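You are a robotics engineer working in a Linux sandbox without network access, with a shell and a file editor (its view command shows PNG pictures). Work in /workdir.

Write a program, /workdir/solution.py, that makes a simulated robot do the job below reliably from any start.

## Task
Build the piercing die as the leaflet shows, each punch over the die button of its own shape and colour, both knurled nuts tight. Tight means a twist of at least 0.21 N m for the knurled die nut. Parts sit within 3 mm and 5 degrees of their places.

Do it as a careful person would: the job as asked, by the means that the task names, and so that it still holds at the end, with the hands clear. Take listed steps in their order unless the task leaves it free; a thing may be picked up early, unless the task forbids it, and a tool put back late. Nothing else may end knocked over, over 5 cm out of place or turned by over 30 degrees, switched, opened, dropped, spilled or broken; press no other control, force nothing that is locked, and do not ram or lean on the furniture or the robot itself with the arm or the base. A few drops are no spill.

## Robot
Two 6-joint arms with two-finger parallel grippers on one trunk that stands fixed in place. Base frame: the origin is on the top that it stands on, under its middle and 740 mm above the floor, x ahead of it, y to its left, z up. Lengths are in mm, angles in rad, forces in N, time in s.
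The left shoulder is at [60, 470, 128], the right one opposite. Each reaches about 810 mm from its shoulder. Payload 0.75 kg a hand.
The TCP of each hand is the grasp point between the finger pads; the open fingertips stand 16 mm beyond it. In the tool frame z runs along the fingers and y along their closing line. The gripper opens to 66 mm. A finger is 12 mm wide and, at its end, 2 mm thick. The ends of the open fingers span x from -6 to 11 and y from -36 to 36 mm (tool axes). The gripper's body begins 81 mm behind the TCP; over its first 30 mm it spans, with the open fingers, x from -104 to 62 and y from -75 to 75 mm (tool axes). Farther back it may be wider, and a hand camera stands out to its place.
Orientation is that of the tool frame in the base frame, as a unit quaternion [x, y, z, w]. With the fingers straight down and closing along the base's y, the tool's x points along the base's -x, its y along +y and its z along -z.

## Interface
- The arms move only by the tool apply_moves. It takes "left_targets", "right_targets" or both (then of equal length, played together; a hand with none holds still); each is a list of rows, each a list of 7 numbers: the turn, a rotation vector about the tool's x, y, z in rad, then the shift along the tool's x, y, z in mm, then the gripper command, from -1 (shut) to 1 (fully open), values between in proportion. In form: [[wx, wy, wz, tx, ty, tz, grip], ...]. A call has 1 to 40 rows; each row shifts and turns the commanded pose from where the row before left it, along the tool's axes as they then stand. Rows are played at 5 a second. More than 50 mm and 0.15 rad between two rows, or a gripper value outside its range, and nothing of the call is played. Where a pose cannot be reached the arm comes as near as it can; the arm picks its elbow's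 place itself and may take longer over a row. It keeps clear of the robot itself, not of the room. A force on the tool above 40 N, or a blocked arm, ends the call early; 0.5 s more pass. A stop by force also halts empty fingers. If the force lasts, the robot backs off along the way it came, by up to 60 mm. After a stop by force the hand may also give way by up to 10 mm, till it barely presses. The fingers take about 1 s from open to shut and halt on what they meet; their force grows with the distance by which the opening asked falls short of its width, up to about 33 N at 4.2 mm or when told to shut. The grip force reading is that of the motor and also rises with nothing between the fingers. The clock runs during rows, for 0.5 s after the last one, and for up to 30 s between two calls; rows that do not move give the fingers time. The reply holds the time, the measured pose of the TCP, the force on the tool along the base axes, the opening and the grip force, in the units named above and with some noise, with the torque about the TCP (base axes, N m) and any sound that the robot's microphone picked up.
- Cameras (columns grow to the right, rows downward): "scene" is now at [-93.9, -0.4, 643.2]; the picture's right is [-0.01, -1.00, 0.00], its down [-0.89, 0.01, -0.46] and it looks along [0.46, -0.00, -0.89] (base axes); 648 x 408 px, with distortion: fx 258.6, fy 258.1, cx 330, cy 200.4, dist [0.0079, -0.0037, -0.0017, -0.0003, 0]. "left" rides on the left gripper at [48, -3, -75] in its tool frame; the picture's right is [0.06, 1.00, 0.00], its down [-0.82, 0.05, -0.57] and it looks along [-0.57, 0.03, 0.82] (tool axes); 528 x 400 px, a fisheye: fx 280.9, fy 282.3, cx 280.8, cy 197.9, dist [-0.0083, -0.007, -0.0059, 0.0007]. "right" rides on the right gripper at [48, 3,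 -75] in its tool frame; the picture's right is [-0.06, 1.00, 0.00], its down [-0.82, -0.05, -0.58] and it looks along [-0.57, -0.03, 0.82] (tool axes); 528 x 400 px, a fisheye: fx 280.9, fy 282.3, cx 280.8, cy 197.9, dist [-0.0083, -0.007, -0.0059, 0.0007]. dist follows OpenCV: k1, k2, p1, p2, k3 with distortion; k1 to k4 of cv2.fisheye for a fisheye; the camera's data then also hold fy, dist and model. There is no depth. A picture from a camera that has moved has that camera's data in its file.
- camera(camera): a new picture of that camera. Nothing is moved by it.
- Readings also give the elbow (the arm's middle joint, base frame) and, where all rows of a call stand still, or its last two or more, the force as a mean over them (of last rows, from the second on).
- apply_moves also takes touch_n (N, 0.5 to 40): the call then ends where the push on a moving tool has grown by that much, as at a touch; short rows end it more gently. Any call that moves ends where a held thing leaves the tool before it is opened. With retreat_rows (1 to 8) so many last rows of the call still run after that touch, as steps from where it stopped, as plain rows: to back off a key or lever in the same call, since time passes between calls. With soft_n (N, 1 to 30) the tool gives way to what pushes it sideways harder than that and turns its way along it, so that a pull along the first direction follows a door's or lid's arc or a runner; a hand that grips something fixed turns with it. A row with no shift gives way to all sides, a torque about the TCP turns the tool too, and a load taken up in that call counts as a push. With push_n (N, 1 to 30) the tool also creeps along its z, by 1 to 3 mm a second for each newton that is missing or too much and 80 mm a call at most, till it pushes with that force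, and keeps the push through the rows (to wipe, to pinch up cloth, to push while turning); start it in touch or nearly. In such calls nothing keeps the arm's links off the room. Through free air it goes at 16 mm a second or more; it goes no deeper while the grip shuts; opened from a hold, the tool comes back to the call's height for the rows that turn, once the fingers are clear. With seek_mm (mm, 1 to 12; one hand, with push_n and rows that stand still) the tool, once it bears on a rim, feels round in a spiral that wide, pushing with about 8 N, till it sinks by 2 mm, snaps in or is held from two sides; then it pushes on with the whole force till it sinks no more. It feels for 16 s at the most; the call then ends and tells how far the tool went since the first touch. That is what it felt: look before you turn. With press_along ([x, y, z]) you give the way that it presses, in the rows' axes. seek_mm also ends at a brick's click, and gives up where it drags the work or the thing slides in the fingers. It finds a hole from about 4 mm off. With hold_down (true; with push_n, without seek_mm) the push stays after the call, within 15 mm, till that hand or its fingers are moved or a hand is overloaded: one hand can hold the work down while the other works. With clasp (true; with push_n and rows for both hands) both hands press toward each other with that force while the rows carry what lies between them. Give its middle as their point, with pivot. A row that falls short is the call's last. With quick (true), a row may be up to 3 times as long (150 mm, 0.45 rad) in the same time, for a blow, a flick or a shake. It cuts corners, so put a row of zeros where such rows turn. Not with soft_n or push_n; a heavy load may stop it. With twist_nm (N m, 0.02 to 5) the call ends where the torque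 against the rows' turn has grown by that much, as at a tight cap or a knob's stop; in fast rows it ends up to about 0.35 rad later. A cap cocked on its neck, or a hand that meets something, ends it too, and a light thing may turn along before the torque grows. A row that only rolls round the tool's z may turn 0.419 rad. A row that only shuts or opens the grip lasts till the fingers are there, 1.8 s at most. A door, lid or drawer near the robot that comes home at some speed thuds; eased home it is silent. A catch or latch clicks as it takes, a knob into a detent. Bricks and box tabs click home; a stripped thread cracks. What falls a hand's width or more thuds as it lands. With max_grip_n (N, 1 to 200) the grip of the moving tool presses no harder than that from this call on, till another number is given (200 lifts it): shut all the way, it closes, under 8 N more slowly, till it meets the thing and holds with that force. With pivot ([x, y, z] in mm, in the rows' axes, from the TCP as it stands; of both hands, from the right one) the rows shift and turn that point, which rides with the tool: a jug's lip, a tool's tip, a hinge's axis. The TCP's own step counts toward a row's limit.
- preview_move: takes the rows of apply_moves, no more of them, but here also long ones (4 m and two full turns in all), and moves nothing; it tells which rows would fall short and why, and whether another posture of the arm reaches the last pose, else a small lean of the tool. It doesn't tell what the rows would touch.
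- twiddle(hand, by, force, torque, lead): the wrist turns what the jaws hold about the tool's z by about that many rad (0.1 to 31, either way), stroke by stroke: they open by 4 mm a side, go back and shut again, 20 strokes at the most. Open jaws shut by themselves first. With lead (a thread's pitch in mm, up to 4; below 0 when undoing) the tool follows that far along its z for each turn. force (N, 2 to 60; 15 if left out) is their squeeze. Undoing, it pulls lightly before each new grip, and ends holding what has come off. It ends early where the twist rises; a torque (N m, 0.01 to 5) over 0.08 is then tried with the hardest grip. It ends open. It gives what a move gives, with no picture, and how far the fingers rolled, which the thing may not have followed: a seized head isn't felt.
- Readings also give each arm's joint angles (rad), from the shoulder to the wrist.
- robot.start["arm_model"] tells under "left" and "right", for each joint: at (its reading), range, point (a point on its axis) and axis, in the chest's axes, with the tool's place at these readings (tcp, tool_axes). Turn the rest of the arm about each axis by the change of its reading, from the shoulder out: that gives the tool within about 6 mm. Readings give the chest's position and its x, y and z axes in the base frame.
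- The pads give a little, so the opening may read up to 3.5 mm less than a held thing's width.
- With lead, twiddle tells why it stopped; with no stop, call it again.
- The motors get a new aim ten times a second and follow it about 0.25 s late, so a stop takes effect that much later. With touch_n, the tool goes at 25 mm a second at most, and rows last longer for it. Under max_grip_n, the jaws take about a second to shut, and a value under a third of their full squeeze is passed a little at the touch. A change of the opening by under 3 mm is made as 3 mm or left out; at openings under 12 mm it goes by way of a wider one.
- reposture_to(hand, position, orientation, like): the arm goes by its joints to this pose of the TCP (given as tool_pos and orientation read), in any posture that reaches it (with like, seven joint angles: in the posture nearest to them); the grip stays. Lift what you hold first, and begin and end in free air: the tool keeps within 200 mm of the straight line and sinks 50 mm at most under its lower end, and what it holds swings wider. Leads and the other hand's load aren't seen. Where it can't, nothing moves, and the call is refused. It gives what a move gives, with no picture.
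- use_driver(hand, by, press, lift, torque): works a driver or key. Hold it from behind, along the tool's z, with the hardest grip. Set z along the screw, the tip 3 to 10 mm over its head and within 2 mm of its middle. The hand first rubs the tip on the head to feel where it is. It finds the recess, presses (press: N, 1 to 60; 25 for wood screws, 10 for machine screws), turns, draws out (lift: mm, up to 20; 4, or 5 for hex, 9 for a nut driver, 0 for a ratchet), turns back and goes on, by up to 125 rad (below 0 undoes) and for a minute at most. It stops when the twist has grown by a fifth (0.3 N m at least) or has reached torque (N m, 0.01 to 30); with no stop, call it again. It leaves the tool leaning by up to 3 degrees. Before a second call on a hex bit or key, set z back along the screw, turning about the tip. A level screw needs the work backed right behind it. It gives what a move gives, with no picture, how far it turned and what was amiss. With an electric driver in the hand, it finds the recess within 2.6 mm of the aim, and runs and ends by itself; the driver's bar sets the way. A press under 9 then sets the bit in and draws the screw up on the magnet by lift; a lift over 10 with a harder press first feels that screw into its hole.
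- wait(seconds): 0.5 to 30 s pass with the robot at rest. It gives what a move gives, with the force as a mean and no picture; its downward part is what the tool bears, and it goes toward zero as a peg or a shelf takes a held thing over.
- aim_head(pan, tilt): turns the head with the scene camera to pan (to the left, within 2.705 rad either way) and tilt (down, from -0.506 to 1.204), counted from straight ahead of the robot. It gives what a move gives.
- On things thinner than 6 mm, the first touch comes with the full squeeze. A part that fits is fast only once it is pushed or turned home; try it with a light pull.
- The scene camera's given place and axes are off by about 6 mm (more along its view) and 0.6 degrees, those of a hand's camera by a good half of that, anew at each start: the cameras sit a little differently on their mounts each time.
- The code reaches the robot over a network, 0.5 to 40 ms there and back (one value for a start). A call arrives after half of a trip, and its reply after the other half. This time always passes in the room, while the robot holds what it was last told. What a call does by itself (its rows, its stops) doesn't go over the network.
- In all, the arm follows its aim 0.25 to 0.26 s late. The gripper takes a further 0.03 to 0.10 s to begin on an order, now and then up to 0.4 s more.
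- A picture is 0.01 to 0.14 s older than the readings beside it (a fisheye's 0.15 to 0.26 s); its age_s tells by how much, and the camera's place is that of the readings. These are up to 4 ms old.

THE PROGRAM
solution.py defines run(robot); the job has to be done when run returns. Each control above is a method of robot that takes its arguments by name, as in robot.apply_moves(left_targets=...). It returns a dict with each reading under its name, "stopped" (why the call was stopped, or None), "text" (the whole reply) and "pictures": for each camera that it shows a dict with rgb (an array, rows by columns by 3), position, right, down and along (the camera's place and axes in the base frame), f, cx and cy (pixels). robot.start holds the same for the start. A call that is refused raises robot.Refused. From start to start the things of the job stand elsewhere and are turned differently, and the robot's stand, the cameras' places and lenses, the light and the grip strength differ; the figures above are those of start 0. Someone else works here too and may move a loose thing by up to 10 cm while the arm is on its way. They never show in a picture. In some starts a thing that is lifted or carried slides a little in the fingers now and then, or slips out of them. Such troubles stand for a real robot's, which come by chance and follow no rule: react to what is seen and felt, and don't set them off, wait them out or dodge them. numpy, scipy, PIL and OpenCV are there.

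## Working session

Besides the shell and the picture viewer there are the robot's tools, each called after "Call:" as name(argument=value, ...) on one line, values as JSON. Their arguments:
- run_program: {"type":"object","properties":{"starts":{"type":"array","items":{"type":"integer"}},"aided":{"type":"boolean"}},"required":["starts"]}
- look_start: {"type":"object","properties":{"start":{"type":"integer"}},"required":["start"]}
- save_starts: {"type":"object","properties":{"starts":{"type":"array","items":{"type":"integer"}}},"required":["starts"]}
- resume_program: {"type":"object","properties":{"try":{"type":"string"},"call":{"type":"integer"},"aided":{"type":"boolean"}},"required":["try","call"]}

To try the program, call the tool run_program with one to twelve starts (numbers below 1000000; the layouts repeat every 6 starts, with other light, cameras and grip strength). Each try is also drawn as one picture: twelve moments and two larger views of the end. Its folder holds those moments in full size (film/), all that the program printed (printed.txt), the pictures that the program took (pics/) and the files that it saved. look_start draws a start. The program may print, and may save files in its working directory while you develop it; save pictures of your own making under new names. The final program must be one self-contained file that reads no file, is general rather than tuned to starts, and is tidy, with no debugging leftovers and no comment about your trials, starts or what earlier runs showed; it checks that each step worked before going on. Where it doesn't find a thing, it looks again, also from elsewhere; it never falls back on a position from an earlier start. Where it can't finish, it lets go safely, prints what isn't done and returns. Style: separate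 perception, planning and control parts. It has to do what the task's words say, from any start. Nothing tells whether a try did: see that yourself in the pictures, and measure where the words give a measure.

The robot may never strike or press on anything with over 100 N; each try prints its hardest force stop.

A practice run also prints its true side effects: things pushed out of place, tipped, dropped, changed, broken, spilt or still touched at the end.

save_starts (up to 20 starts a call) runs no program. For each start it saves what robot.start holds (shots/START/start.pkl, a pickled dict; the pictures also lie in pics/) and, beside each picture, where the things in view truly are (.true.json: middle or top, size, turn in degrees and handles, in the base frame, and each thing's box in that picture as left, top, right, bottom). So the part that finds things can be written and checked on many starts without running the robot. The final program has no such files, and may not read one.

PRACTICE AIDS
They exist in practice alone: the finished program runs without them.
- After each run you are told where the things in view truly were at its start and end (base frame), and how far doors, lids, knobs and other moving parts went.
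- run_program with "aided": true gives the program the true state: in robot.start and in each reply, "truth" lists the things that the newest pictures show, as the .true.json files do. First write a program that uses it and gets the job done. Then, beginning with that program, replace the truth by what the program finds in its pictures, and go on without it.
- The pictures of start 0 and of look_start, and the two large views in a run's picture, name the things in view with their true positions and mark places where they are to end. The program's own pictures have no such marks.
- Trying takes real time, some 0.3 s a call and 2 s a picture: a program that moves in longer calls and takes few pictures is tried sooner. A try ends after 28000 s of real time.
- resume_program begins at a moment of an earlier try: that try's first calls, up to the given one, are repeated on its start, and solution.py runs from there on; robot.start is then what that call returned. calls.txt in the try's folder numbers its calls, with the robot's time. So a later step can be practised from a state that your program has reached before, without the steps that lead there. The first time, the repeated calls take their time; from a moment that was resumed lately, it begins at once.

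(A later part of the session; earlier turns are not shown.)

```bash
cd /workdir; ls; ls src dev runs; cat src/00_head.py src/10_shapes.py
```

```text
dev
pics
runs
shots
solution.py
src
start0
dev:
__pycache__
cal1.py
cal2.py
cal_005_start0.pkl
cal_005_start4.pkl
die.pkl
fit0.py
geo0.py
kin0.py
lib.py
meas1.py
meas2.py
meas3.py
mont.py
probe.py
t_cal.py

runs:
002_start1
003_start3
004_start3
005_start0
005_start4
006_start3

src:
00_head.py
10_shapes.py
20_perception.py
30_arm.py
"""Assemble the piercing die with two soft arms, guided by their cameras.

Lengths are in mm and angles in rad.  A pose is a 4 x 4 matrix, a twist is a
shift followed by a rotation vector.  The die's frame has x along the base
(round station at -x, cross station at +x), the stripper pins at -y and its
origin on the table.

Sections: geometry, part models, perception, arm model, planning, control, job.
"""
from collections import namedtuple
from functools import cached_property, lru_cache

import cv2
import numpy as np
from scipy.ndimage import gaussian_filter1d
from scipy.spatial import ConvexHull

DEG = np.pi / 180
UP = np.array([0.0, 0.0, 1.0])


class Setback(Exception):
    """A step did not work out; it may be tried again."""


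# ================================================================= geometry

def frame(rotation=None, position=(0, 0, 0)):
    pose = np.eye(4)
    if rotation is not None:
        pose[:3, :3] = rotation
    pose[:3, 3] = position
    return pose


def rotation_of(vector):
    return cv2.Rodrigues(np.array(vector, float))[0]


def vector_of(rotation):
    skew = np.array([rotation[2, 1] - rotation[1, 2], rotation[0, 2] - rotation[2, 0],
                     rotation[1, 0] - rotation[0, 1]]) / 2
    sine, cosine = np.linalg.norm(skew), (np.trace(rotation) - 1) / 2
    if sine > 1e-4:
        return skew / sine * np.arctan2(sine, cosine)
    return skew if cosine > 0 else cv2.Rodrigues(np.array(rotation))[0].ravel()


def nearest_rotation(matrix):
    left, _, right = np.linalg.svd(matrix)
    return left @ right


def quaternion_rotation(quaternion):
    axis, sine = np.array(quaternion[:3], float), np.linalg.norm(quaternion[:3])
    return rotation_of(axis * 2 * np.arctan2(sine, quaternion[3]) / max(sine, 1e-12))


def rotation_quaternion(rotation):
    vector = vector_of(rotation)
    angle = np.linalg.norm(vector)
    return [*(vector * np.sin(angle / 2) / max(angle, 1e-12)).tolist(), float(np.cos(angle / 2))]


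def shift(x=0.0, y=0.0, z=0.0):
    return frame(position=(x, y, z))


def turn(x=0.0, y=0.0, z=0.0):
    return frame(rotation_of((x, y, z)))


def planar(x, y, yaw=0.0, z=0.0):
    return frame(rotation_of((0, 0, yaw)), (x, y, z))


def invert(pose):
    return frame(pose[:3, :3].T, -pose[:3, :3].T @ pose[:3, 3])


def carry(pose, points):
    return np.asarray(points, float) @ pose[:3, :3].T + pose[:3, 3]


def from_twist(twist):
    return frame(rotation_of(twist[3:]), twist[:3])


def to_twist(pose):
    return np.r_[pose[:3, 3], vector_of(pose[:3, :3])]


def about(pivot, twist):
    """The motion that applies a twist in the axes of a pivot frame."""
    return pivot @ from_twist(twist) @ invert(pivot)


def adjoint(pose):
    """Maps small twists from a frame's own axes to its parent's."""
    rotation, (x, y, z) = pose[:3, :3], pose[:3, 3]
    matrix = np.zeros((6, 6))
    matrix[:3, :3] = matrix[3:, 3:] = rotation
    matrix[:3, 3:] = np.array([[0, -z, y], [z, 0, -x], [-y, x, 0]]) @ rotation
    return matrix


def heading(pose):
    """The turn about the vertical, read from the y axis so that a lean does not matter."""
    return np.arctan2(-pose[0, 1], pose[1, 1])


def tilt(pose):
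    return np.arccos(np.clip(pose[2, 2], -1, 1))


def wrap(angle, period=2 * np.pi):
    return (angle + period / 2) % period - period / 2


def distance(first, second):
    return float(np.linalg.norm(first[:3, 3] - second[:3, 3]))


def spread(across, up, lean, yaw):
    """Covariance of a twist from its standard deviations."""
    return np.diag(np.array([across, across, up, lean, lean, yaw]) ** 2 + 1e-10)


# ============================================================== part models

BASE_TOP, BLOCK_TOP, PIN_TOP = 22.0, 35.0, 50.0
STATION_X = {'round': -34.0, 'diamond': 0.0, 'cross': 34.0}
PILLAR_X, STUD_X, PIN_X, PIN_Y = 84.5, 57.5, 58.0, -10.0
BEVEL = 0.6


def rectangle(length, width, corner=0.0, x=0.0, y=0.0):
    a, b = length / 2, width / 2
    half = [(a, corner - b), (a, b - corner), (a - corner, b), (corner - a, b)] if corner \
        else [(a, -b), (a, b)]
    return np.vstack([half, -np.array(half)]) + (x, y)


def polygon(diameter, sides, x=0.0, y=0.0, phase=0.0):
    angles = phase + np.arange(sides) * 2 * np.pi / sides
    return np.c_[np.cos(angles), np.sin(angles)] * diameter / 2 + (x, y)


def cross(span, arm, x=0.0):
    a, b = span / 2, arm / 2
    half = [(a, -b), (a, b), (b, b), (b, a), (-b, a), (-b, b)]
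    return np.vstack([half, -np.array(half)]) + (x, 0)


Solid = namedtuple('Solid', 'normals offsets centre radius')
Edges = namedtuple('Edges', 'points tangents rises labels')


def convex(corners):
    """The convex solid that has these corners."""
    corners = np.asarray(corners, float)
    planes = np.unique(np.round(ConvexHull(corners).equations, 5) + 0.0, axis=0)
    centre = (corners.min(0) + corners.max(0)) / 2
    return Solid(planes[:, :3], -planes[:, 3], centre, np.linalg.norm(corners - centre, axis=1).max())


class Shape:
    """The visible edges of a thing, and the convex solids that it fills."""

    def __init__(self, spacing=1.5):
        self.spacing = spacing
        self.pieces, self.rods, self.solids, self.corners = [], [], [], []

    def _add(self, points, tangents, rise, label):
        count = len(points)
        self.pieces.append(Edges(points, tangents, np.full(count, float(rise)), np.full(count, label)))

    def line(self, start, end, rise=0.0, label='edge'):
        """A straight edge; rise is the height of a parallel edge that may be taken for it."""
        start, end = np.array(start, float), np.array(end, float)
        length = np.linalg.norm(end - start)
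        count = max(1, int((length - 2) / self.spacing))
        along = (1 + (length - 2) * (np.arange(count) + 0.5) / count) / length
        self._add(start + along[:, None] * (end - start),
                  np.tile((end - start) / length, (count, 1)), rise, label)

    def outline(self, corners, z, rise=0.0, label='edge'):
        for start, end in zip(corners, np.roll(corners, -1, 0)):
            self.line((*start, z), (*end, z), rise, label)

    def rim(self, diameter, z, x=0.0, y=0.0, rise=0.0, label='edge'):
        count = max(12, int(np.pi * diameter / self.spacing))
        ring = polygon(2, count)
        self._add(np.c_[ring * diameter / 2 + (x, y), np.full(count, z)],
                  np.c_[-ring[:, 1], ring[:, 0], np.zeros(count)], rise, label)

    def fill(self, corners, low, high):
        self.hull([(*corner, z) for corner in corners for z in (low, high)])

    def hull(self, corners):
        self.solids.append(convex(corners))
        self.corners.extend(corners)

    def block(self, corners, low, high, uprights=True, label='edge'):
        self.outline(corners, high, label=label)
        self.outline(corners, low, high - low, label)
        self.fill(corners, low, high)
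        for corner in corners if uprights else ():
            self.line((*corner, low), (*corner, high), label=label)

    def plate(self, length, width, corner, height):
        """A slab with cut corners and a bevel round its top."""
        top = rectangle(length - 2 * BEVEL, width - 2 * BEVEL, corner)
        self.outline(top, height)
        self.outline(rectangle(length, width, corner), BEVEL, height)
        self.fill(top, 0, height)

    def rod(self, diameter, low, high, x=0.0, y=0.0, top=None, foot=None, label='edge'):
        """A cylinder; top and foot are the diameters of its end faces, 0 if they don't show."""
        top, foot = (diameter if end is None else end for end in (top, foot))
        if top:
            self.rim(top, high, x, y, label=label)
        if foot:
            self.rim(foot, low, x, y, high - low, label)
        self.rods.append((x, y, diameter / 2, low, high, label))
        self.fill(polygon(diameter, 16, x, y), low, high)

    def station(self, kind, z, x=0.0, play=0.0):
        """The opening that a punch goes through."""
        if kind == 'round':
            self.rim(14.8 + play, z, x, label=kind)
        elif kind == 'diamond':
            self.outline(polygon(18.6 + 1.4 * play, 4, x), z, label=kind)
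        else:
            self.outline(cross(16.7 + play, 8.2 + play, x), z, label=kind)

    @cached_property
    def fixed_edges(self):
        return Edges(*(np.concatenate(column) for column in zip(*self.pieces)))

    def edges(self, eye):
        """All edges, with the outlines of the cylinders as they look from eye."""
        pieces = [self.fixed_edges]
        for x, y, radius, low, high, label in self.rods:
            away = max(np.hypot(eye[0] - x, eye[1] - y), 1.001 * radius)
            bearing = np.arctan2(eye[1] - y, eye[0] - x)
            heights = np.arange(low + 1.5, high - 1, self.spacing)
            count = len(heights)
            for angle in bearing + np.arccos(radius / away) * np.array([-1, 1]):
                foot = (x + radius * np.cos(angle), y + radius * np.sin(angle))
                pieces.append(Edges(np.c_[np.tile(foot, (count, 1)), heights], np.tile(UP, (count, 1)),
                                    np.zeros(count), np.full(count, label)))
        return Edges(*(np.concatenate(column) for column in zip(*pieces)))

    @cached_property
    def bounds(self):
        return np.min(self.corners, 0), np.max(self.corners, 0)

    @property
    def middle(self):
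        return np.mean(self.bounds, 0)

    @property
    def height(self):
        return self.bounds[1][2]


def base_shape():
    shape = Shape(2.0)
    shape.plate(216, 96, 7.6, BASE_TOP)
    for x in STATION_X.values():
        shape.outline(rectangle(25.9, 25.9, x=x), BASE_TOP, label='pocket')
    for side in (-1, 1):
        shape.rim(16.9, BASE_TOP, side * PILLAR_X, label='bore')
        shape.block(rectangle(13.3, 41.4, x=side * PIN_X), BASE_TOP, BLOCK_TOP)
        shape.rim(5.6, PIN_TOP, side * PIN_X, PIN_Y, label='pin')
        shape.fill(polygon(7, 8, side * PIN_X, PIN_Y), BLOCK_TOP, PIN_TOP)
        for y in (-36, 36):
            shape.block(polygon(11.5, 6, side * 96, y, np.pi / 2), BASE_TOP, BASE_TOP + 4, False, 'bolt')
    return shape


def rack_shape():
    shape = Shape(2.0)
    shape.plate(206, 36, 3.0, 33)
    return shape


def pillar_shape():
    shape = Shape()
    shape.rod(16, 0, 101, top=14, foot=15)
    return shape


def button_shape(kind):
    shape = Shape(1.2)
    shape.block(rectangle(24, 24), 0, 20)
    shape.station(kind, 20)
    return shape


def stripper_shape():
    shape = Shape()
    shape.plate(132, 42, 3.7, 10)
    for kind, x in STATION_X.items():
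        shape.station(kind, 10, x)
    for side in (-1, 1):
        shape.rim(8.7, 10, side * PIN_X, PIN_Y, label='pin')
    return shape


def spring_shape():
    shape = Shape(1.2)
    shape.rod(27, 0, 45)
    shape.rim(18, 45, label='bore')
    return shape


def punch_plate_shape():
    shape = Shape()
    shape.plate(202, 40, 5.6, 12)
    for kind, x in STATION_X.items():
        shape.station(kind, 12, x)
    for side in (-1, 1):
        shape.rim(17, 12, side * PILLAR_X, label='bore')
        shape.rod(7.5, 12, 46, side * STUD_X, top=6.5, foot=0, label='stud')
    return shape


def punch_shape(kind):
    shape = Shape(1.0)
    shape.rod(22, 42, 50)
    if kind == 'round':
        shape.rod(14, 0, 42, top=0, label='shank')
    else:
        shape.block(polygon(17.4, 4) if kind == 'diamond' else rectangle(15.8, 7.2), 0, 42, label='shank')
    if kind == 'cross':
        shape.block(rectangle(7.2, 15.8), 0, 42, label='shank')
    return shape


def shoe_shape():
    shape = Shape()
    shape.plate(202, 40, 5.6, 12)
    for side in (-1, 1):
        shape.rim(17, 12, side * PILLAR_X, label='bore')
        shape.rim(9.6, 12, side * STUD_X, label='bore')
    shape.rod(17, 12, 33, label='shank')
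    return shape


def nut_shape():
    shape = Shape(1.2)
    shape.rod(27.5, 0, 19)
    shape.rim(9, 19, label='bore')
    return shape


@lru_cache(maxsize=128)
def finger_shape(gap):
    """Both fingers in the tool's frame; the solids are a little oversize."""
    shape = Shape()
    for side in (-1, 1):
        def at(x, y, z):
            return (x, side * (y + gap / 2), z)
        shape.line(at(2, 0, 16), at(-5, 0, 16.4))
        shape.line(at(-5, 0, 16.4), at(-25.5, 5.6, -40))
        shape.line(at(4.9, 1.7, 16), at(12, 17.5, -20))
        shape.hull([at(x, y, 17) for x in (-6, 6) for y in (-0.5, 2.7)]
                   + [at(x, y, -22) for x in (-20, 13.5) for y in (3.2, 19.5)]
                   + [at(x, y, -38) for x in (-26, 17) for y in (4.8, 23)])
        shape.hull([at(x, y, -38) for x in (-26, 20) for y in (4.8, 24)]
                   + [at(x, y, z) for x in (-31, 30) for y in (5.5, 27) for z in (-46, -62)])
    return shape
```

```bash
cd /workdir; cat src/20_perception.py src/30_arm.py
```

```text
# =============================================================== perception

Body = namedtuple('Body', 'shape pose')
Fit = namedtuple('Fit', 'pose quality count information scores')
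Seen = namedtuple('Seen', 'points pixels normals labels')
ORIENTATIONS = 8


def blocked(bodies, eye, points):
    """Which points lie behind or inside one of the bodies, seen from eye."""
    hidden = np.zeros(len(points), bool)
    for shape, pose in bodies:
        back = invert(pose)
        start = carry(back, eye)
        rays = carry(back, points) - start
        lengths = (rays ** 2).sum(1)
        for solid in shape.solids:
            towards = solid.centre - start
            reach = np.clip(rays @ towards / lengths, 0, 1)
            near = np.flatnonzero(((rays * reach[:, None] - towards) ** 2).sum(1) < solid.radius ** 2)
            if len(near):
                speed = rays[near] @ solid.normals.T
                speed[np.abs(speed) < 1e-9] = 1e-9
                meets = (solid.offsets - 0.2 - solid.normals @ start) / speed
                enter = np.where(speed < 0, meets, 0).max(1)
                leave = np.where(speed > 0, meets, 1).min(1)
                hidden[near] |= np.maximum(enter, 0) < np.minimum(leave, 1)
    return hidden


class View:
    """One picture, the place that it was taken from, and what of the robot stands in the way."""

    def __init__(self, picture, pose=None, screens=()):
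        self.picture = picture
        self.image = picture['rgb'].astype(np.float32)
        self.pose = self.stated_pose(picture) if pose is None else pose
        self.screens = list(screens)
        self._ridges = {}

    @staticmethod
    def stated_pose(picture):
        axes = np.array([picture['right'], picture['down'], picture['along']]).T
        return frame(nearest_rotation(axes), picture['position'])

    def project(self, points):
        x, y, z = np.moveaxis(carry(invert(self.pose), points), -1, 0)
        picture = self.picture
        k = picture.get('dist', np.zeros(5))
        if picture.get('model') == 'fisheye':
            radius = np.hypot(x, y) + 1e-9
            angle = np.minimum(np.arctan2(radius, z), 1.5)
            a2 = angle * angle
            scale = angle * (1 + a2 * (k[0] + a2 * (k[1] + a2 * (k[2] + a2 * k[3])))) / radius
            u, v = x * scale, y * scale
        else:
            x, y = (np.clip(side / np.maximum(z, 1e-3), -2.5, 2.5) for side in (x, y))
            r2 = x * x + y * y
            scale = 1 + r2 * (k[0] + r2 * (k[1] + r2 * k[4]))
            u = x * scale + 2 * k[2] * x * y + k[3] * (r2 + 2 * x * x)
            v = y * scale + k[2] * (r2 + 2 * y * y) + 2 * k[3] * x * y
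        return np.stack([picture['f'] * u + picture['cx'],
                         picture.get('fy', picture['f']) * v + picture['cy']], -1)

    def covers(self, pixels, margin=4):
        rows, columns = self.image.shape[:2]
        inside = ((pixels > margin) & (pixels < (columns - 1 - margin, rows - 1 - margin))).all(-1)
        if self.picture.get('model') == 'fisheye':
            off_centre = pixels - (self.picture['cx'], self.picture['cy'])
            inside &= np.linalg.norm(off_centre, axis=-1) < 0.98 * self.picture['f'] - margin
        return inside

    def shows(self, points, others=()):
        return self.covers(self.project(points)) & ~blocked([*self.screens, *others], self.pose[:3, 3], points)

    def colours(self, pixels):
        grid = np.atleast_2d(pixels[..., 0]).astype(np.float32), np.atleast_2d(pixels[..., 1]).astype(np.float32)
        values = cv2.remap(self.image, *grid, cv2.INTER_CUBIC, borderMode=cv2.BORDER_REPLICATE)
        return values.reshape(*pixels.shape[:-1], 3)

    def edges_of(self, shape, pose, others=()):
        """The edges of a shape that this view would show if it stood at pose."""
        edges = shape.edges(carry(invert(pose), self.pose[:3, 3]))
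        points = carry(pose, edges.points)
        pixels = self.project(points)
        along = self.project(carry(pose, edges.points + 0.1 * edges.tangents)) - pixels
        length = np.linalg.norm(along, axis=1)
        normals = np.c_[-along[:, 1], along[:, 0]] / (length[:, None] + 1e-9)
        apart = ((self.project(points + np.outer(edges.rises, pose[:3, 2])) - pixels) * normals).sum(1)
        keep = np.flatnonzero(self.covers(pixels) & (length > 0.015) & ((edges.rises == 0) | (np.abs(apart) > 3)))
        keep = keep[~blocked([Body(shape, pose), *self.screens, *others], self.pose[:3, 3], points[keep])]
        return Seen(points[keep], pixels[keep], normals[keep], edges.labels[keep])

    def nearest_edges(self, pixels, normals, reach):
        """Offset and strength of the likeliest brightness step along each normal."""
        steps = np.arange(-reach - 2, reach + 2.01, 0.5)
        line = pixels[:, None] + steps[None, :, None] * normals[:, None]
        sideways = (normals[:, ::-1] * (1, -1))[:, None]
        profile = sum(self.colours(line + side * sideways) for side in (-1, 0, 1)) / 3
        slope = np.linalg.norm(gaussian_filter1d(profile, 1.0, axis=1, order=1), axis=2) * 2
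        peaks = np.zeros(slope.shape, bool)
        peaks[:, 1:-1] = (slope[:, 1:-1] > slope[:, :-2]) & (slope[:, 1:-1] >= slope[:, 2:])
        peaks &= (slope > 4) & (np.abs(steps) <= reach)
        merit = np.where(peaks, np.sqrt(slope) * np.exp(-0.5 * (steps / (0.7 * reach)) ** 2), 0)
        rows, best = np.arange(len(pixels)), np.clip(merit.argmax(1), 1, len(steps) - 2)
        before, peak, after = (slope[rows, best + k] for k in (-1, 0, 1))
        bend = np.minimum(before - 2 * peak + after, -1e-6)
        found = merit.max(1) > 0
        return np.where(found, steps[best] + 0.25 * (before - after) / bend, 0), np.where(found, peak, 0)

    def ridges(self, slack):
        """Per direction, how clearly an edge runs within slack pixels of each pixel."""
        if slack not in self._ridges:
            smooth = cv2.GaussianBlur(self.image, (0, 0), 0.9)
            gx, gy = cv2.Sobel(smooth, -1, 1, 0) / 8, cv2.Sobel(smooth, -1, 0, 1) / 8
            xx, yy, xy = (gx * gx).sum(2), (gy * gy).sum(2), (gx * gy).sum(2)
            size = np.sqrt(xx + yy) + 1e-6
            clarity = size ** 2 / (size ** 2 + 36)
            disc = cv2.getStructuringElement(cv2.MORPH_ELLIPSE, (2 * slack + 1, 2 * slack + 1))
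            maps = []
            for angle in np.arange(ORIENTATIONS) * np.pi / ORIENTATIONS:
                c, s = float(np.cos(angle)), float(np.sin(angle))
                share = (xx * c * c + 2 * xy * c * s + yy * s * s) / size ** 2
                maps.append(cv2.GaussianBlur(cv2.dilate(clarity * share ** 4, disc), (0, 0), 0.5 + 0.4 * slack))
            maps = np.array(maps)
            self._ridges[slack] = maps - 0.5 * maps.mean(0)
        return self._ridges[slack]


def pixel_motion(view, seen, pivot):
    """How far each seen edge moves along its normal per unit of twist about pivot."""
    steps = np.r_[[0.01] * 3, [1e-4] * 3]
    return np.array([((view.project(carry(about(pivot, twist), seen.points)) - seen.pixels) * seen.normals).sum(1)
                     for twist in np.diag(steps)]).T / steps


def align(view, shape, start, expected, pivot, covariance, others=(), reaches=(4, 3, 2, 2, 1.5)):
    """Pull a shape from start onto the picture's edges, held by a Gaussian belief round expected."""
    stiffness = np.linalg.inv(covariance)
    pose = start
    for reach in reaches:
        seen = view.edges_of(shape, pose, others)
        if len(seen.points) < 8:
            return Fit(pose, 0.0, 0, np.zeros((6, 6)), {})
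        offsets, strengths = view.nearest_edges(seen.pixels, seen.normals, reach)
        motion = pixel_motion(view, seen, pivot)
        strayed = to_twist(invert(pivot) @ pose @ invert(expected) @ pivot)
        step = np.zeros(6)
        for round_ in range(6):
            misses = offsets - motion @ step
            scale = reach * (0.5 if round_ < 2 else 0.28)
            weights = strengths / (strengths + 15) / (1 + (misses / scale) ** 2)
            information = (motion.T * weights) @ motion
            step = np.linalg.solve(information + stiffness, (motion.T * weights) @ offsets - stiffness @ strayed)
        pose = about(pivot, step) @ pose
    scores = strengths ** 2 / (strengths ** 2 + 50) * np.exp(-0.5 * ((offsets - motion @ step) / 0.8) ** 2)
    by_label = {str(label): scores[seen.labels == label] for label in np.unique(seen.labels)}
    return Fit(pose, float(scores.mean()), len(scores), information, by_label)


def sweep(view, shape, expected, pivot, covariance, others=(), keep=3):
    """Try the shape all over the believed range; returns the best few poses and the grid's slack."""
    seen = view.edges_of(shape, expected, others)
    if len(seen.points) < 8:
        return [expected], 1
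    seen = Seen(*(column[::max(1, len(seen.points) // 110)] for column in seen))
    motion = pixel_motion(view, seen, pivot)
    root = np.linalg.cholesky(covariance)
    power, modes = np.linalg.eigh(root.T @ motion.T @ motion @ root / len(motion))
    sizes, modes = np.sqrt(np.maximum(power[-3:], 0)), (root @ modes)[:, -3:]
    pitch = 1.3
    while np.prod(2 * np.round(3 * sizes / pitch) + 1) > 5000:
        pitch *= 1.2
    counts = np.round(3 * sizes / pitch).astype(int)
    grid = np.stack(np.meshgrid(*(np.arange(-n, n + 1) for n in counts), indexing='ij'), -1).reshape(-1, 3)
    deviations = grid * pitch / np.maximum(sizes, 1e-6)
    twists = deviations @ modes.T
    local = carry(invert(pivot), seen.points)[None]
    swing = np.cross(twists[:, None, 3:], local)
    moved = local + twists[:, None, :3] + swing + 0.5 * np.cross(twists[:, None, 3:], swing)
    pixels = view.project(carry(pivot, moved))
    slack = int(round(0.7 * pitch))
    maps = view.ridges(slack)
    bins = np.round(np.arctan2(seen.normals[:, 1], seen.normals[:, 0]) / np.pi * ORIENTATIONS).astype(int)
    at = np.clip(np.round(pixels).astype(int), 0, (maps.shape[2] - 1, maps.shape[1] - 1))
    scores = (maps[bins % ORIENTATIONS, at[..., 1], at[..., 0]] * view.covers(pixels)).mean(1)
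    scores -= 0.003 * (deviations ** 2).sum(1)
    poses, floor = [], 0.7 * scores.max()
    while len(poses) < keep and (not poses or scores.max() > floor):
        best = scores.argmax()
        poses.append(about(pivot, twists[best]) @ expected)
        scores[np.abs(grid - grid[best]).max(1) <= 2] = -9
    return poses, slack


def locate(view, shape, expected, covariance, others=(), pivot=None):
    """Find a shape near an expected pose.  The covariance is taken in pivot's axes, else the shape's own."""
    pivot = expected if pivot is None else pivot
    starts, slack = sweep(view, shape, expected, pivot, covariance, others)
    reaches = (*np.arange(2 + 2 * slack, 4, -2), 4, 3, 2, 2, 1.5)
    fits = [align(view, shape, start, expected, pivot, covariance, others, reaches) for start in starts]
    return max(fits, key=lambda fit: fit.quality)


def label_score(fit, *labels):
    scores = [fit.scores[label] for label in labels if label in fit.scores]
    return float(np.concatenate(scores).mean()) if scores else 0.0


def find_mount(pictures, stated):
    """The camera's pose in the fingers' frame, from pictures (with their gaps) of the fingers."""
    mount, covariance = stated, spread(4, 5, 0, 0)
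    for picture, gap in pictures * 2:
        whole, outlines = finger_shape(round(gap, 1)), Shape()
        outlines.pieces = whole.pieces
        fit = locate(View(picture, mount), outlines, np.eye(4), covariance)
        if fit.quality > 0.4:
            posterior = np.linalg.inv(np.linalg.inv(covariance) + fit.information)
            mount, covariance = invert(fit.pose) @ mount, posterior + spread(0.1, 0.1, 0, 0)
    return mount


# ================================================================ arm model

JOINTS = [0, 1, 3, 4, 5, 6]


class Kinematics:
    """The arm as its motors tell it."""

    def __init__(self, start, side):
        model = start['arm_model'][side]
        chest = frame(np.array(start['chest axes']).T, start['chest position'])
        self.rest = np.array(model['at'])[JOINTS]
        self.limits = np.array(model['range'])[JOINTS]
        self.points = carry(chest, np.array(model['point'])[JOINTS])
        axes = np.array(model['axis'])[JOINTS] @ chest[:3, :3].T
        self.axes = axes / np.linalg.norm(axes, axis=1)[:, None]
        self.tool = chest @ frame(nearest_rotation(np.array(model['tool_axes']).T), model['tcp'])
        self.shoulder = self.points[1]
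        self.wrist = carry(invert(self.tool), self.points[4])
        self.span = np.linalg.norm(self.points[2] - self.points[1]) + np.linalg.norm(self.points[4] - self.points[2])

    def chain(self, joints):
        """The tool's pose, and a point on and the direction of each joint's axis."""
        rotation, offset = np.eye(3), np.zeros(3)
        points, axes = np.empty((6, 3)), np.empty((6, 3))
        for k, angle in enumerate(joints - self.rest):
            points[k], axes[k] = rotation @ self.points[k] + offset, rotation @ self.axes[k]
            rotation = rotation @ rotation_of(self.axes[k] * angle)
            offset = points[k] - rotation @ self.points[k]
        return frame(rotation, offset) @ self.tool, points, axes

    def pose(self, joints):
        return self.chain(joints)[0]

    def solve(self, target, seed):
        """The joints nearest to seed that put the tool at target, or None."""
        joints = np.array(seed, float)
        for _ in range(40):
            pose, points, axes = self.chain(joints)
            miss = np.r_[target[:3, 3] - pose[:3, 3], vector_of(target[:3, :3] @ pose[:3, :3].T)]
            if np.abs(miss[:3]).max() < 0.003 and np.abs(miss[3:]).max() < 2e-5:
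                return joints
            jacobian = np.vstack([np.cross(axes, pose[:3, 3] - points).T, axes.T])
            step = np.linalg.solve(jacobian + 1e-9 * np.eye(6), miss)
            joints += step * min(1, 0.4 / np.abs(step).max())
        return None

    def stretch(self, target):
        """The share of its full length that the arm needs to put the tool at target."""
        return np.linalg.norm(carry(target, self.wrist) - self.shoulder) / self.span

    def seed(self, target):
        """An elbow-up posture with the hand hanging down near target."""
        out = carry(target, self.wrist) - self.shoulder
        sense = self.axes[0][2]
        swing = np.arctan2(out[1], out[0])
        roll = sense * wrap(swing - heading(target))
        return np.array([sense * swing, 0.1, 1.5, 0.0, 1.55, roll])

    def burden(self, joints):
        """Rough torque of the arm's own weight on each joint, in N m."""
        pose, points, axes = self.chain(joints)
        masses = ((2, 0.9, 0.3 * points[1] + 0.7 * points[2]), (3, 0.5, (points[2] + points[3]) / 2),
                  (4, 0.4, (points[3] + points[4]) / 2), (6, 0.8, carry(pose, (-10, 0, -110))))
        torque = np.zeros(6)
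        for count, mass, centre in masses:
            lever = centre - points[:count]
            torque[:count] += (axes[:count, 1] * lever[:, 0] - axes[:count, 0] * lever[:, 1]) * mass * 0.00981
        return torque


Sighting = namedtuple('Sighting', 'joints tool pivot information visit')


class Calibration:
    """Where the tool truly is, learnt from pictures of things whose place is known.

    The unknowns are the joints' offsets, their give under the arm's weight, a twist
    at the arm's foot, one at the tool, and a small one that holds for the present visit only.
    """

    DOUBT = np.r_[0.025, 0.025, 0.025, 0.05, 0.05, 0.05, 1e-6, 0.001, 0.002, 0.008, 0.008, 1e-6,
                  7, 7, 1.0, 0.002, 0.002, 0.025, 1.2, 1.2, 2.0, 0.007, 0.007, 0.007,
                  0.35, 0.35, 0.35, 0.002, 0.002, 0.002]

    def __init__(self, kinematics, centre):
        self.kinematics = kinematics
        self.centre = centre
        self.values = np.zeros(len(self.DOUBT))
        self.covariance = np.diag(self.DOUBT ** 2)
        self.sightings = []
        self.visit = 0

    def _bent(self, joints):
        return joints + self.values[:6] + self.values[6:12] * self.kinematics.burden(joints)

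    def _foot(self, present=True):
        return about(self.centre, self.values[12:18] + present * self.values[24:])

    def pose(self, joints, present=True):
        return self._foot(present) @ self.kinematics.pose(self._bent(joints)) @ from_twist(self.values[18:24])

    def solve(self, target, seed):
        """The readings at which the tool truly is at target, or None."""
        flange = invert(self._foot()) @ target @ invert(from_twist(self.values[18:24]))
        bent = self.kinematics.solve(flange, seed + self.values[:6])
        return None if bent is None else 2 * bent - self._bent(bent - self.values[:6]) - self.values[:6]

    def _jacobian(self, joints, pivot, present=True):
        pose, points, axes = self.kinematics.chain(self._bent(joints))
        screws = np.vstack([np.cross(points, axes).T, axes.T])
        foot = adjoint(self.centre)
        return adjoint(invert(pivot)) @ np.hstack(
            [screws, screws * self.kinematics.burden(joints), foot, adjoint(pose), foot * present])

    def doubt(self, joints, pivot):
        """Covariance, in pivot's axes, of the error of pose(joints)."""
        jacobian = self._jacobian(joints, pivot)
        return jacobian @ self.covariance @ jacobian.T + spread(0.3, 0.3, 0.002, 0.002)

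    def new_visit(self):
        self.visit += 1
        self.values[24:] = 0
        self._refit()

    def learn(self, joints, tool, pivot, information):
        self.sightings.append(Sighting(joints, tool, pivot, information, self.visit))
        self.sightings = self.sightings[:14] + self.sightings[14:][-40:]
        self._refit()

    def _refit(self):
        for _ in range(3):
            normal = np.diag(self.DOUBT ** -2.0)
            pull = -normal @ self.values
            for joints, tool, pivot, information, visit in self.sightings:
                present = visit == self.visit
                slop = spread(0.12, 0.15, 0.0012, 0.0008) if present else spread(0.4, 0.4, 0.0025, 0.002)
                weight = information @ np.linalg.inv(np.eye(6) + slop @ information)
                miss = to_twist(invert(pivot) @ tool @ invert(self.pose(joints, present)) @ pivot)
                if len(self.sightings) > 4:
                    weight = weight / max(1.0, miss @ weight @ miss / 25)
                jacobian = self._jacobian(joints, pivot, present)
                normal += jacobian.T @ weight @ jacobian
                pull += jacobian.T @ weight @ miss
            self.covariance = np.linalg.inv(normal)
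            self.values += self.covariance @ pull
```

```bash
cd /workdir; cat dev/lib.py dev/t_cal.py dev/probe.py dev/mont.py; cat solution.py
```

```text
"""dev helper: loads all src modules into one namespace"""
import glob as _g, pickle, sys, time
for _f in sorted(_g.glob('/workdir/src/*.py')): exec(compile(open(_f).read(),_f,'exec'))
np.set_printoptions(precision=2,suppress=True,linewidth=200)
def overlay(view,bodies,s=2,others=()):
    im=cv2.resize(view.picture['rgb'],None,fx=s,fy=s,interpolation=cv2.INTER_CUBIC)
    for b in bodies:
        seen=view.edges_of(b[0],b[1],[o for o in [*bodies,*others] if o is not b])
        for u in seen.pixels: cv2.circle(im,tuple(np.round(((u+.5)*s-.5)*8).astype(int)),6,(255,0,255),-1,cv2.LINE_AA,3)
    return im
def crop(view,body,others=(),size=260,margin=12,extra=()):
    lo,hi=body[0].bounds;c=np.array([[x,y,z] for x in(lo[0],hi[0]) for y in(lo[1],hi[1]) for z in(lo[2],hi[2])])
    uv=np.clip(view.project(carry(body[1],c)),0,(527,399) if view.image.shape[1]==528 else (647,407));m=(uv.min(0)+uv.max(0))/2;r=(uv.max(0)-uv.min(0)).max()/2+margin;s=size/(2*r)
    im=cv2.warpAffine(view.picture['rgb'],np.array([[s,0,size/2-s*m[0]],[0,s,size/2-s*m[1]]]),(size,size),flags=cv2.INTER_CUBIC)
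    for b,col in [(body,(255,0,255))]+[(e,(0,255,255)) for e in extra]:
        for u in view.edges_of(b[0],b[1],[o for o in (*others,body) if o is not b and o[1] is not b[1]]).pixels: cv2.circle(im,tuple(np.round(((u-m)*s+size/2)*8).astype(int)),6,col,-1,cv2.LINE_AA,3)
    return im
def tile(ims,cols,f='/workdir/pics/m.png'):
    ims=list(ims);cols=min(cols,len(ims))
    while len(ims)%cols: ims.append(np.zeros_like(ims[0]))
    cv2.imwrite(f,np.vstack([np.hstack(ims[i:i+cols]) for i in range(0,len(ims),cols)])[...,::-1])
def put(im,t,y=12): cv2.putText(im,t,(3,y),0,.42,(0,0,0),3);cv2.putText(im,t,(3,y),0,.42,(255,255,0),1);return im
def rtool(r,h): return frame(quaternion_rotation(r[h+'_orientation']),r[h+'_tool_pos'])
def show(M): return np.r_[M[:3,3],np.degrees(vector_of(M[:3,:3]))].round(2)
from lib import *
BASE=base_shape()
def calibrate(run,die,n=99,verbose=True):
    LL=pickle.load(open(f'/workdir/runs/{run}/log.pkl','rb'));st=LL[0]['r'];out={}
    for h in('left','right'):
        L=[l for l in LL if l['kind']=='pic' and l['cam']==h and 'ramp' not in l]
        K=Kinematics(st,h);cal=Calibration(K,die);stated=invert(rtool(L[0]['r'],h))@View.stated_pose(L[0]['pic'])
        t=time.time();mount=find_mount([(l['pic'],66.) for l in L[:3]],stated)
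        if verbose:print(h,'mount',mount[:3,3]-stated[:3,3],round(time.time()-t,2))
        views=[];k=0
        for l in L:
            q=K.solve(rtool(l['r'],h),np.array(l['r'][h+'_joint angles'])[JOINTS]);tool=cal.pose(q)
            views.append((l,q))
            if distance(tool,die)>190 or k>=n:continue
            k+=1;v=View(l['pic'],tool@mount,[Body(finger_shape(66),tool)]);t=time.time()
            f=locate(v,BASE,die,cal.doubt(q,die))
            if verbose and (k<7 or k%3==0):print(round(f.quality,2),f.count,show(invert(die)@f.pose),round(label_score(f,'pin'),2),round(label_score(f,'bolt'),2),round(time.time()-t,2))
            if f.quality>.5:cal.learn(q,die@invert(f.pose)@tool,die,f.information)
            cal.new_visit()
        if verbose:print(cal.values[:6]*1e3,cal.values[6:12]*1e3,cal.values[12:15],cal.values[18:21],np.degrees(cal.values[21:24]))
        out[h]=[View(l['pic'],cal.pose(q)@mount,[Body(finger_shape(66),cal.pose(q))]) for l,q in views]
    return out
if __name__=='__main__':
    calibrate('005_start4',planar(155,50,-90*DEG),12);calibrate('005_start0',planar(150,50,90*DEG),12)
import numpy as np, time, os, sys, pickle
from scipy.spatial.transform import Rotation as Rot
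np.set_printoptions(precision=2,suppress=True,linewidth=200)
def pose(r,h): return Rot.from_quat(r[h+'_orientation']).as_matrix(), np.array(r[h+'_tool_pos'],float)
def down(yaw,tilt=0,roll=0):
    return Rot.from_euler('z',yaw,degrees=True).as_matrix()@np.diag([-1.,1,-1])@Rot.from_euler('y',tilt,degrees=True).as_matrix()@Rot.from_euler('x',roll,degrees=True).as_matrix()
def rows(R0,p0,R1,p1,g,step=30):
    w=Rot.from_matrix(R0.T@R1).as_rotvec()
    n=int(max(1,np.ceil(np.linalg.norm(p1-p0)/step),np.ceil(np.linalg.norm(w)/0.14)))
    out=[];R=R0
    for i in range(n):
        out.append([*map(float,w/n),*map(float,R.T@(p1-p0)/n),g]); R=R@Rot.from_rotvec(w/n).as_matrix()
    return out
class P:
    def __init__(s,robot):
        s.robot=robot; s.r=robot.start; s.log=[dict(kind='start',r=robot.start)]
        s.cmd={h:pose(s.r,h) for h in('left','right')}; s.g={'left':1,'right':1}
    def go(s,h,p,R=None,g=None,still=1,step=30,quiet=False,**k):
        if g is not None: s.g[h]=g
        R0,p0=s.cmd[h]; p=np.array(p,float); R=R0 if R is None else R
        rr=rows(R0,p0,R,p,s.g[h],step)+[[0,0,0,0,0,0,s.g[h]]]*still
        while rr:
            s.r=s.robot.apply_moves(**{h+'_targets':rr[:40]},**k); rr=rr[40:]
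        s.cmd[h]=(R,p)
        s.log.append(dict(kind='move',hand=h,cmd=(R,p),r=s.r))
        if not quiet: s.show(h)
        return s.r
    def show(s,h):
        Rm,pm=pose(s.r,h); R,p=s.cmd[h]
        print(h[0],s.r['time_s'],pm,'err',pm-p,Rot.from_matrix(Rm@R.T).as_rotvec(degrees=True),'F',s.r[h+'_force'],'gap',s.r[h+'_finger_gap'],s.r[h+'_gripper_force'],s.r['stopped'] or '')
    def pic(s,c):
        r=s.robot.camera(camera=c); s.log.append(dict(kind='pic',cam=c,pic=r['pictures'][c],r=s.r,truth=r.get('truth'))); return r['pictures'][c]
    def view(s,h,target,dist,yaw,tilt,pic=True):
        R=down(yaw,tilt); along=R@np.array([-.57,0,.82]); up=-R@np.array([-.82,0,-.57])
        d=along*np.cos(.33)+up*np.sin(.33)
        cam=np.array(target,float)-d*dist
        s.go(h,cam-R@np.array([48,0,-75.]),R,still=2)
        if pic: return s.pic(h)
    def save(s): pickle.dump(s.log,open('log.pkl','wb'))
import sys
from PIL import Image, ImageDraw
def mont(files,out,cols=3,scale=1.0,crop=None):
    ims=[Image.open(f).convert('RGB') for f in files]
    if crop: ims=[im.crop(crop) for im in ims]
    w=int(max(i.width for i in ims)*scale);h=int(max(i.height for i in ims)*scale)
    cols=min(cols,len(ims))
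    W=Image.new('RGB',(w*cols,h*((len(ims)+cols-1)//cols)))
    for i,(im,f) in enumerate(zip(ims,files)):
        im=im.resize((int(im.width*scale),int(im.height*scale)),Image.LANCZOS)
        ImageDraw.Draw(im).text((3,3),f.split('/')[-1],fill=(255,255,0))
        W.paste(im,(w*(i%cols),h*(i//cols)))
    W.save(out)
if __name__=='__main__':
    import argparse
    p=argparse.ArgumentParser();p.add_argument('files',nargs='+');p.add_argument('-c',type=int,default=3);p.add_argument('-s',type=float,default=1);p.add_argument('-o',default='/workdir/pics/m.png');p.add_argument('-k',default=None)
    a=p.parse_args(); mont(a.files,a.o,a.c,a.s,tuple(map(int,a.k.split(','))) if a.k else None)
import sys; sys.path.insert(0,'/workdir/dev')
from probe import *
from kin0 import *
def run(robot):
    p=P(robot); P.show=lambda s,h:None
    try:
        p.go('left',(300,380,260),down(0)); p.go('right',(300,-380,260),down(0))
        for h,s in (('left',1),('right',-1)):
            p.go(h,(180,s*120,200),down(-45*s))
            p.go(h,(140,s*10,90),down(0))
            for g in (1,.5,0,-.4,-.8,1):
                p.go(h,(140,s*10,90),g=g,still=6); p.pic(h); p.log[-1]['tag']='finger'
            if h=='left':
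                p.go(h,(150,30,120),down(-90)); p0=np.array([150,30,120.])
                for ax in range(3):
                    for a in list(range(1,17))+list(range(15,-1,-1)):
                        p.go(h,p0+np.eye(3)[ax]*a*(1.5 if ax==2 else .6),still=0); p.log[-1]['tag']=f'step{ax}'
            p.go(h,(200,s*200,230),down(-45*s))
        p.go('left',(250,60,120),down(0))
        p.go('right',(250,-110,130),down(90,-50),still=2);p.pic('right')
        p.go('left',(250,60,120),down(-90),still=2);p.pic('right')
        p.go('left',(250,60,120),down(-180),still=2);p.pic('right')
        p.go('left',(250,60,120),down(-90),still=2)
        p.go('left',(250,60,120),down(0),still=2)
        p.go('left',(250,60,120),down(80),g=-.3,still=5);p.pic('right')
    finally: p.save()
```

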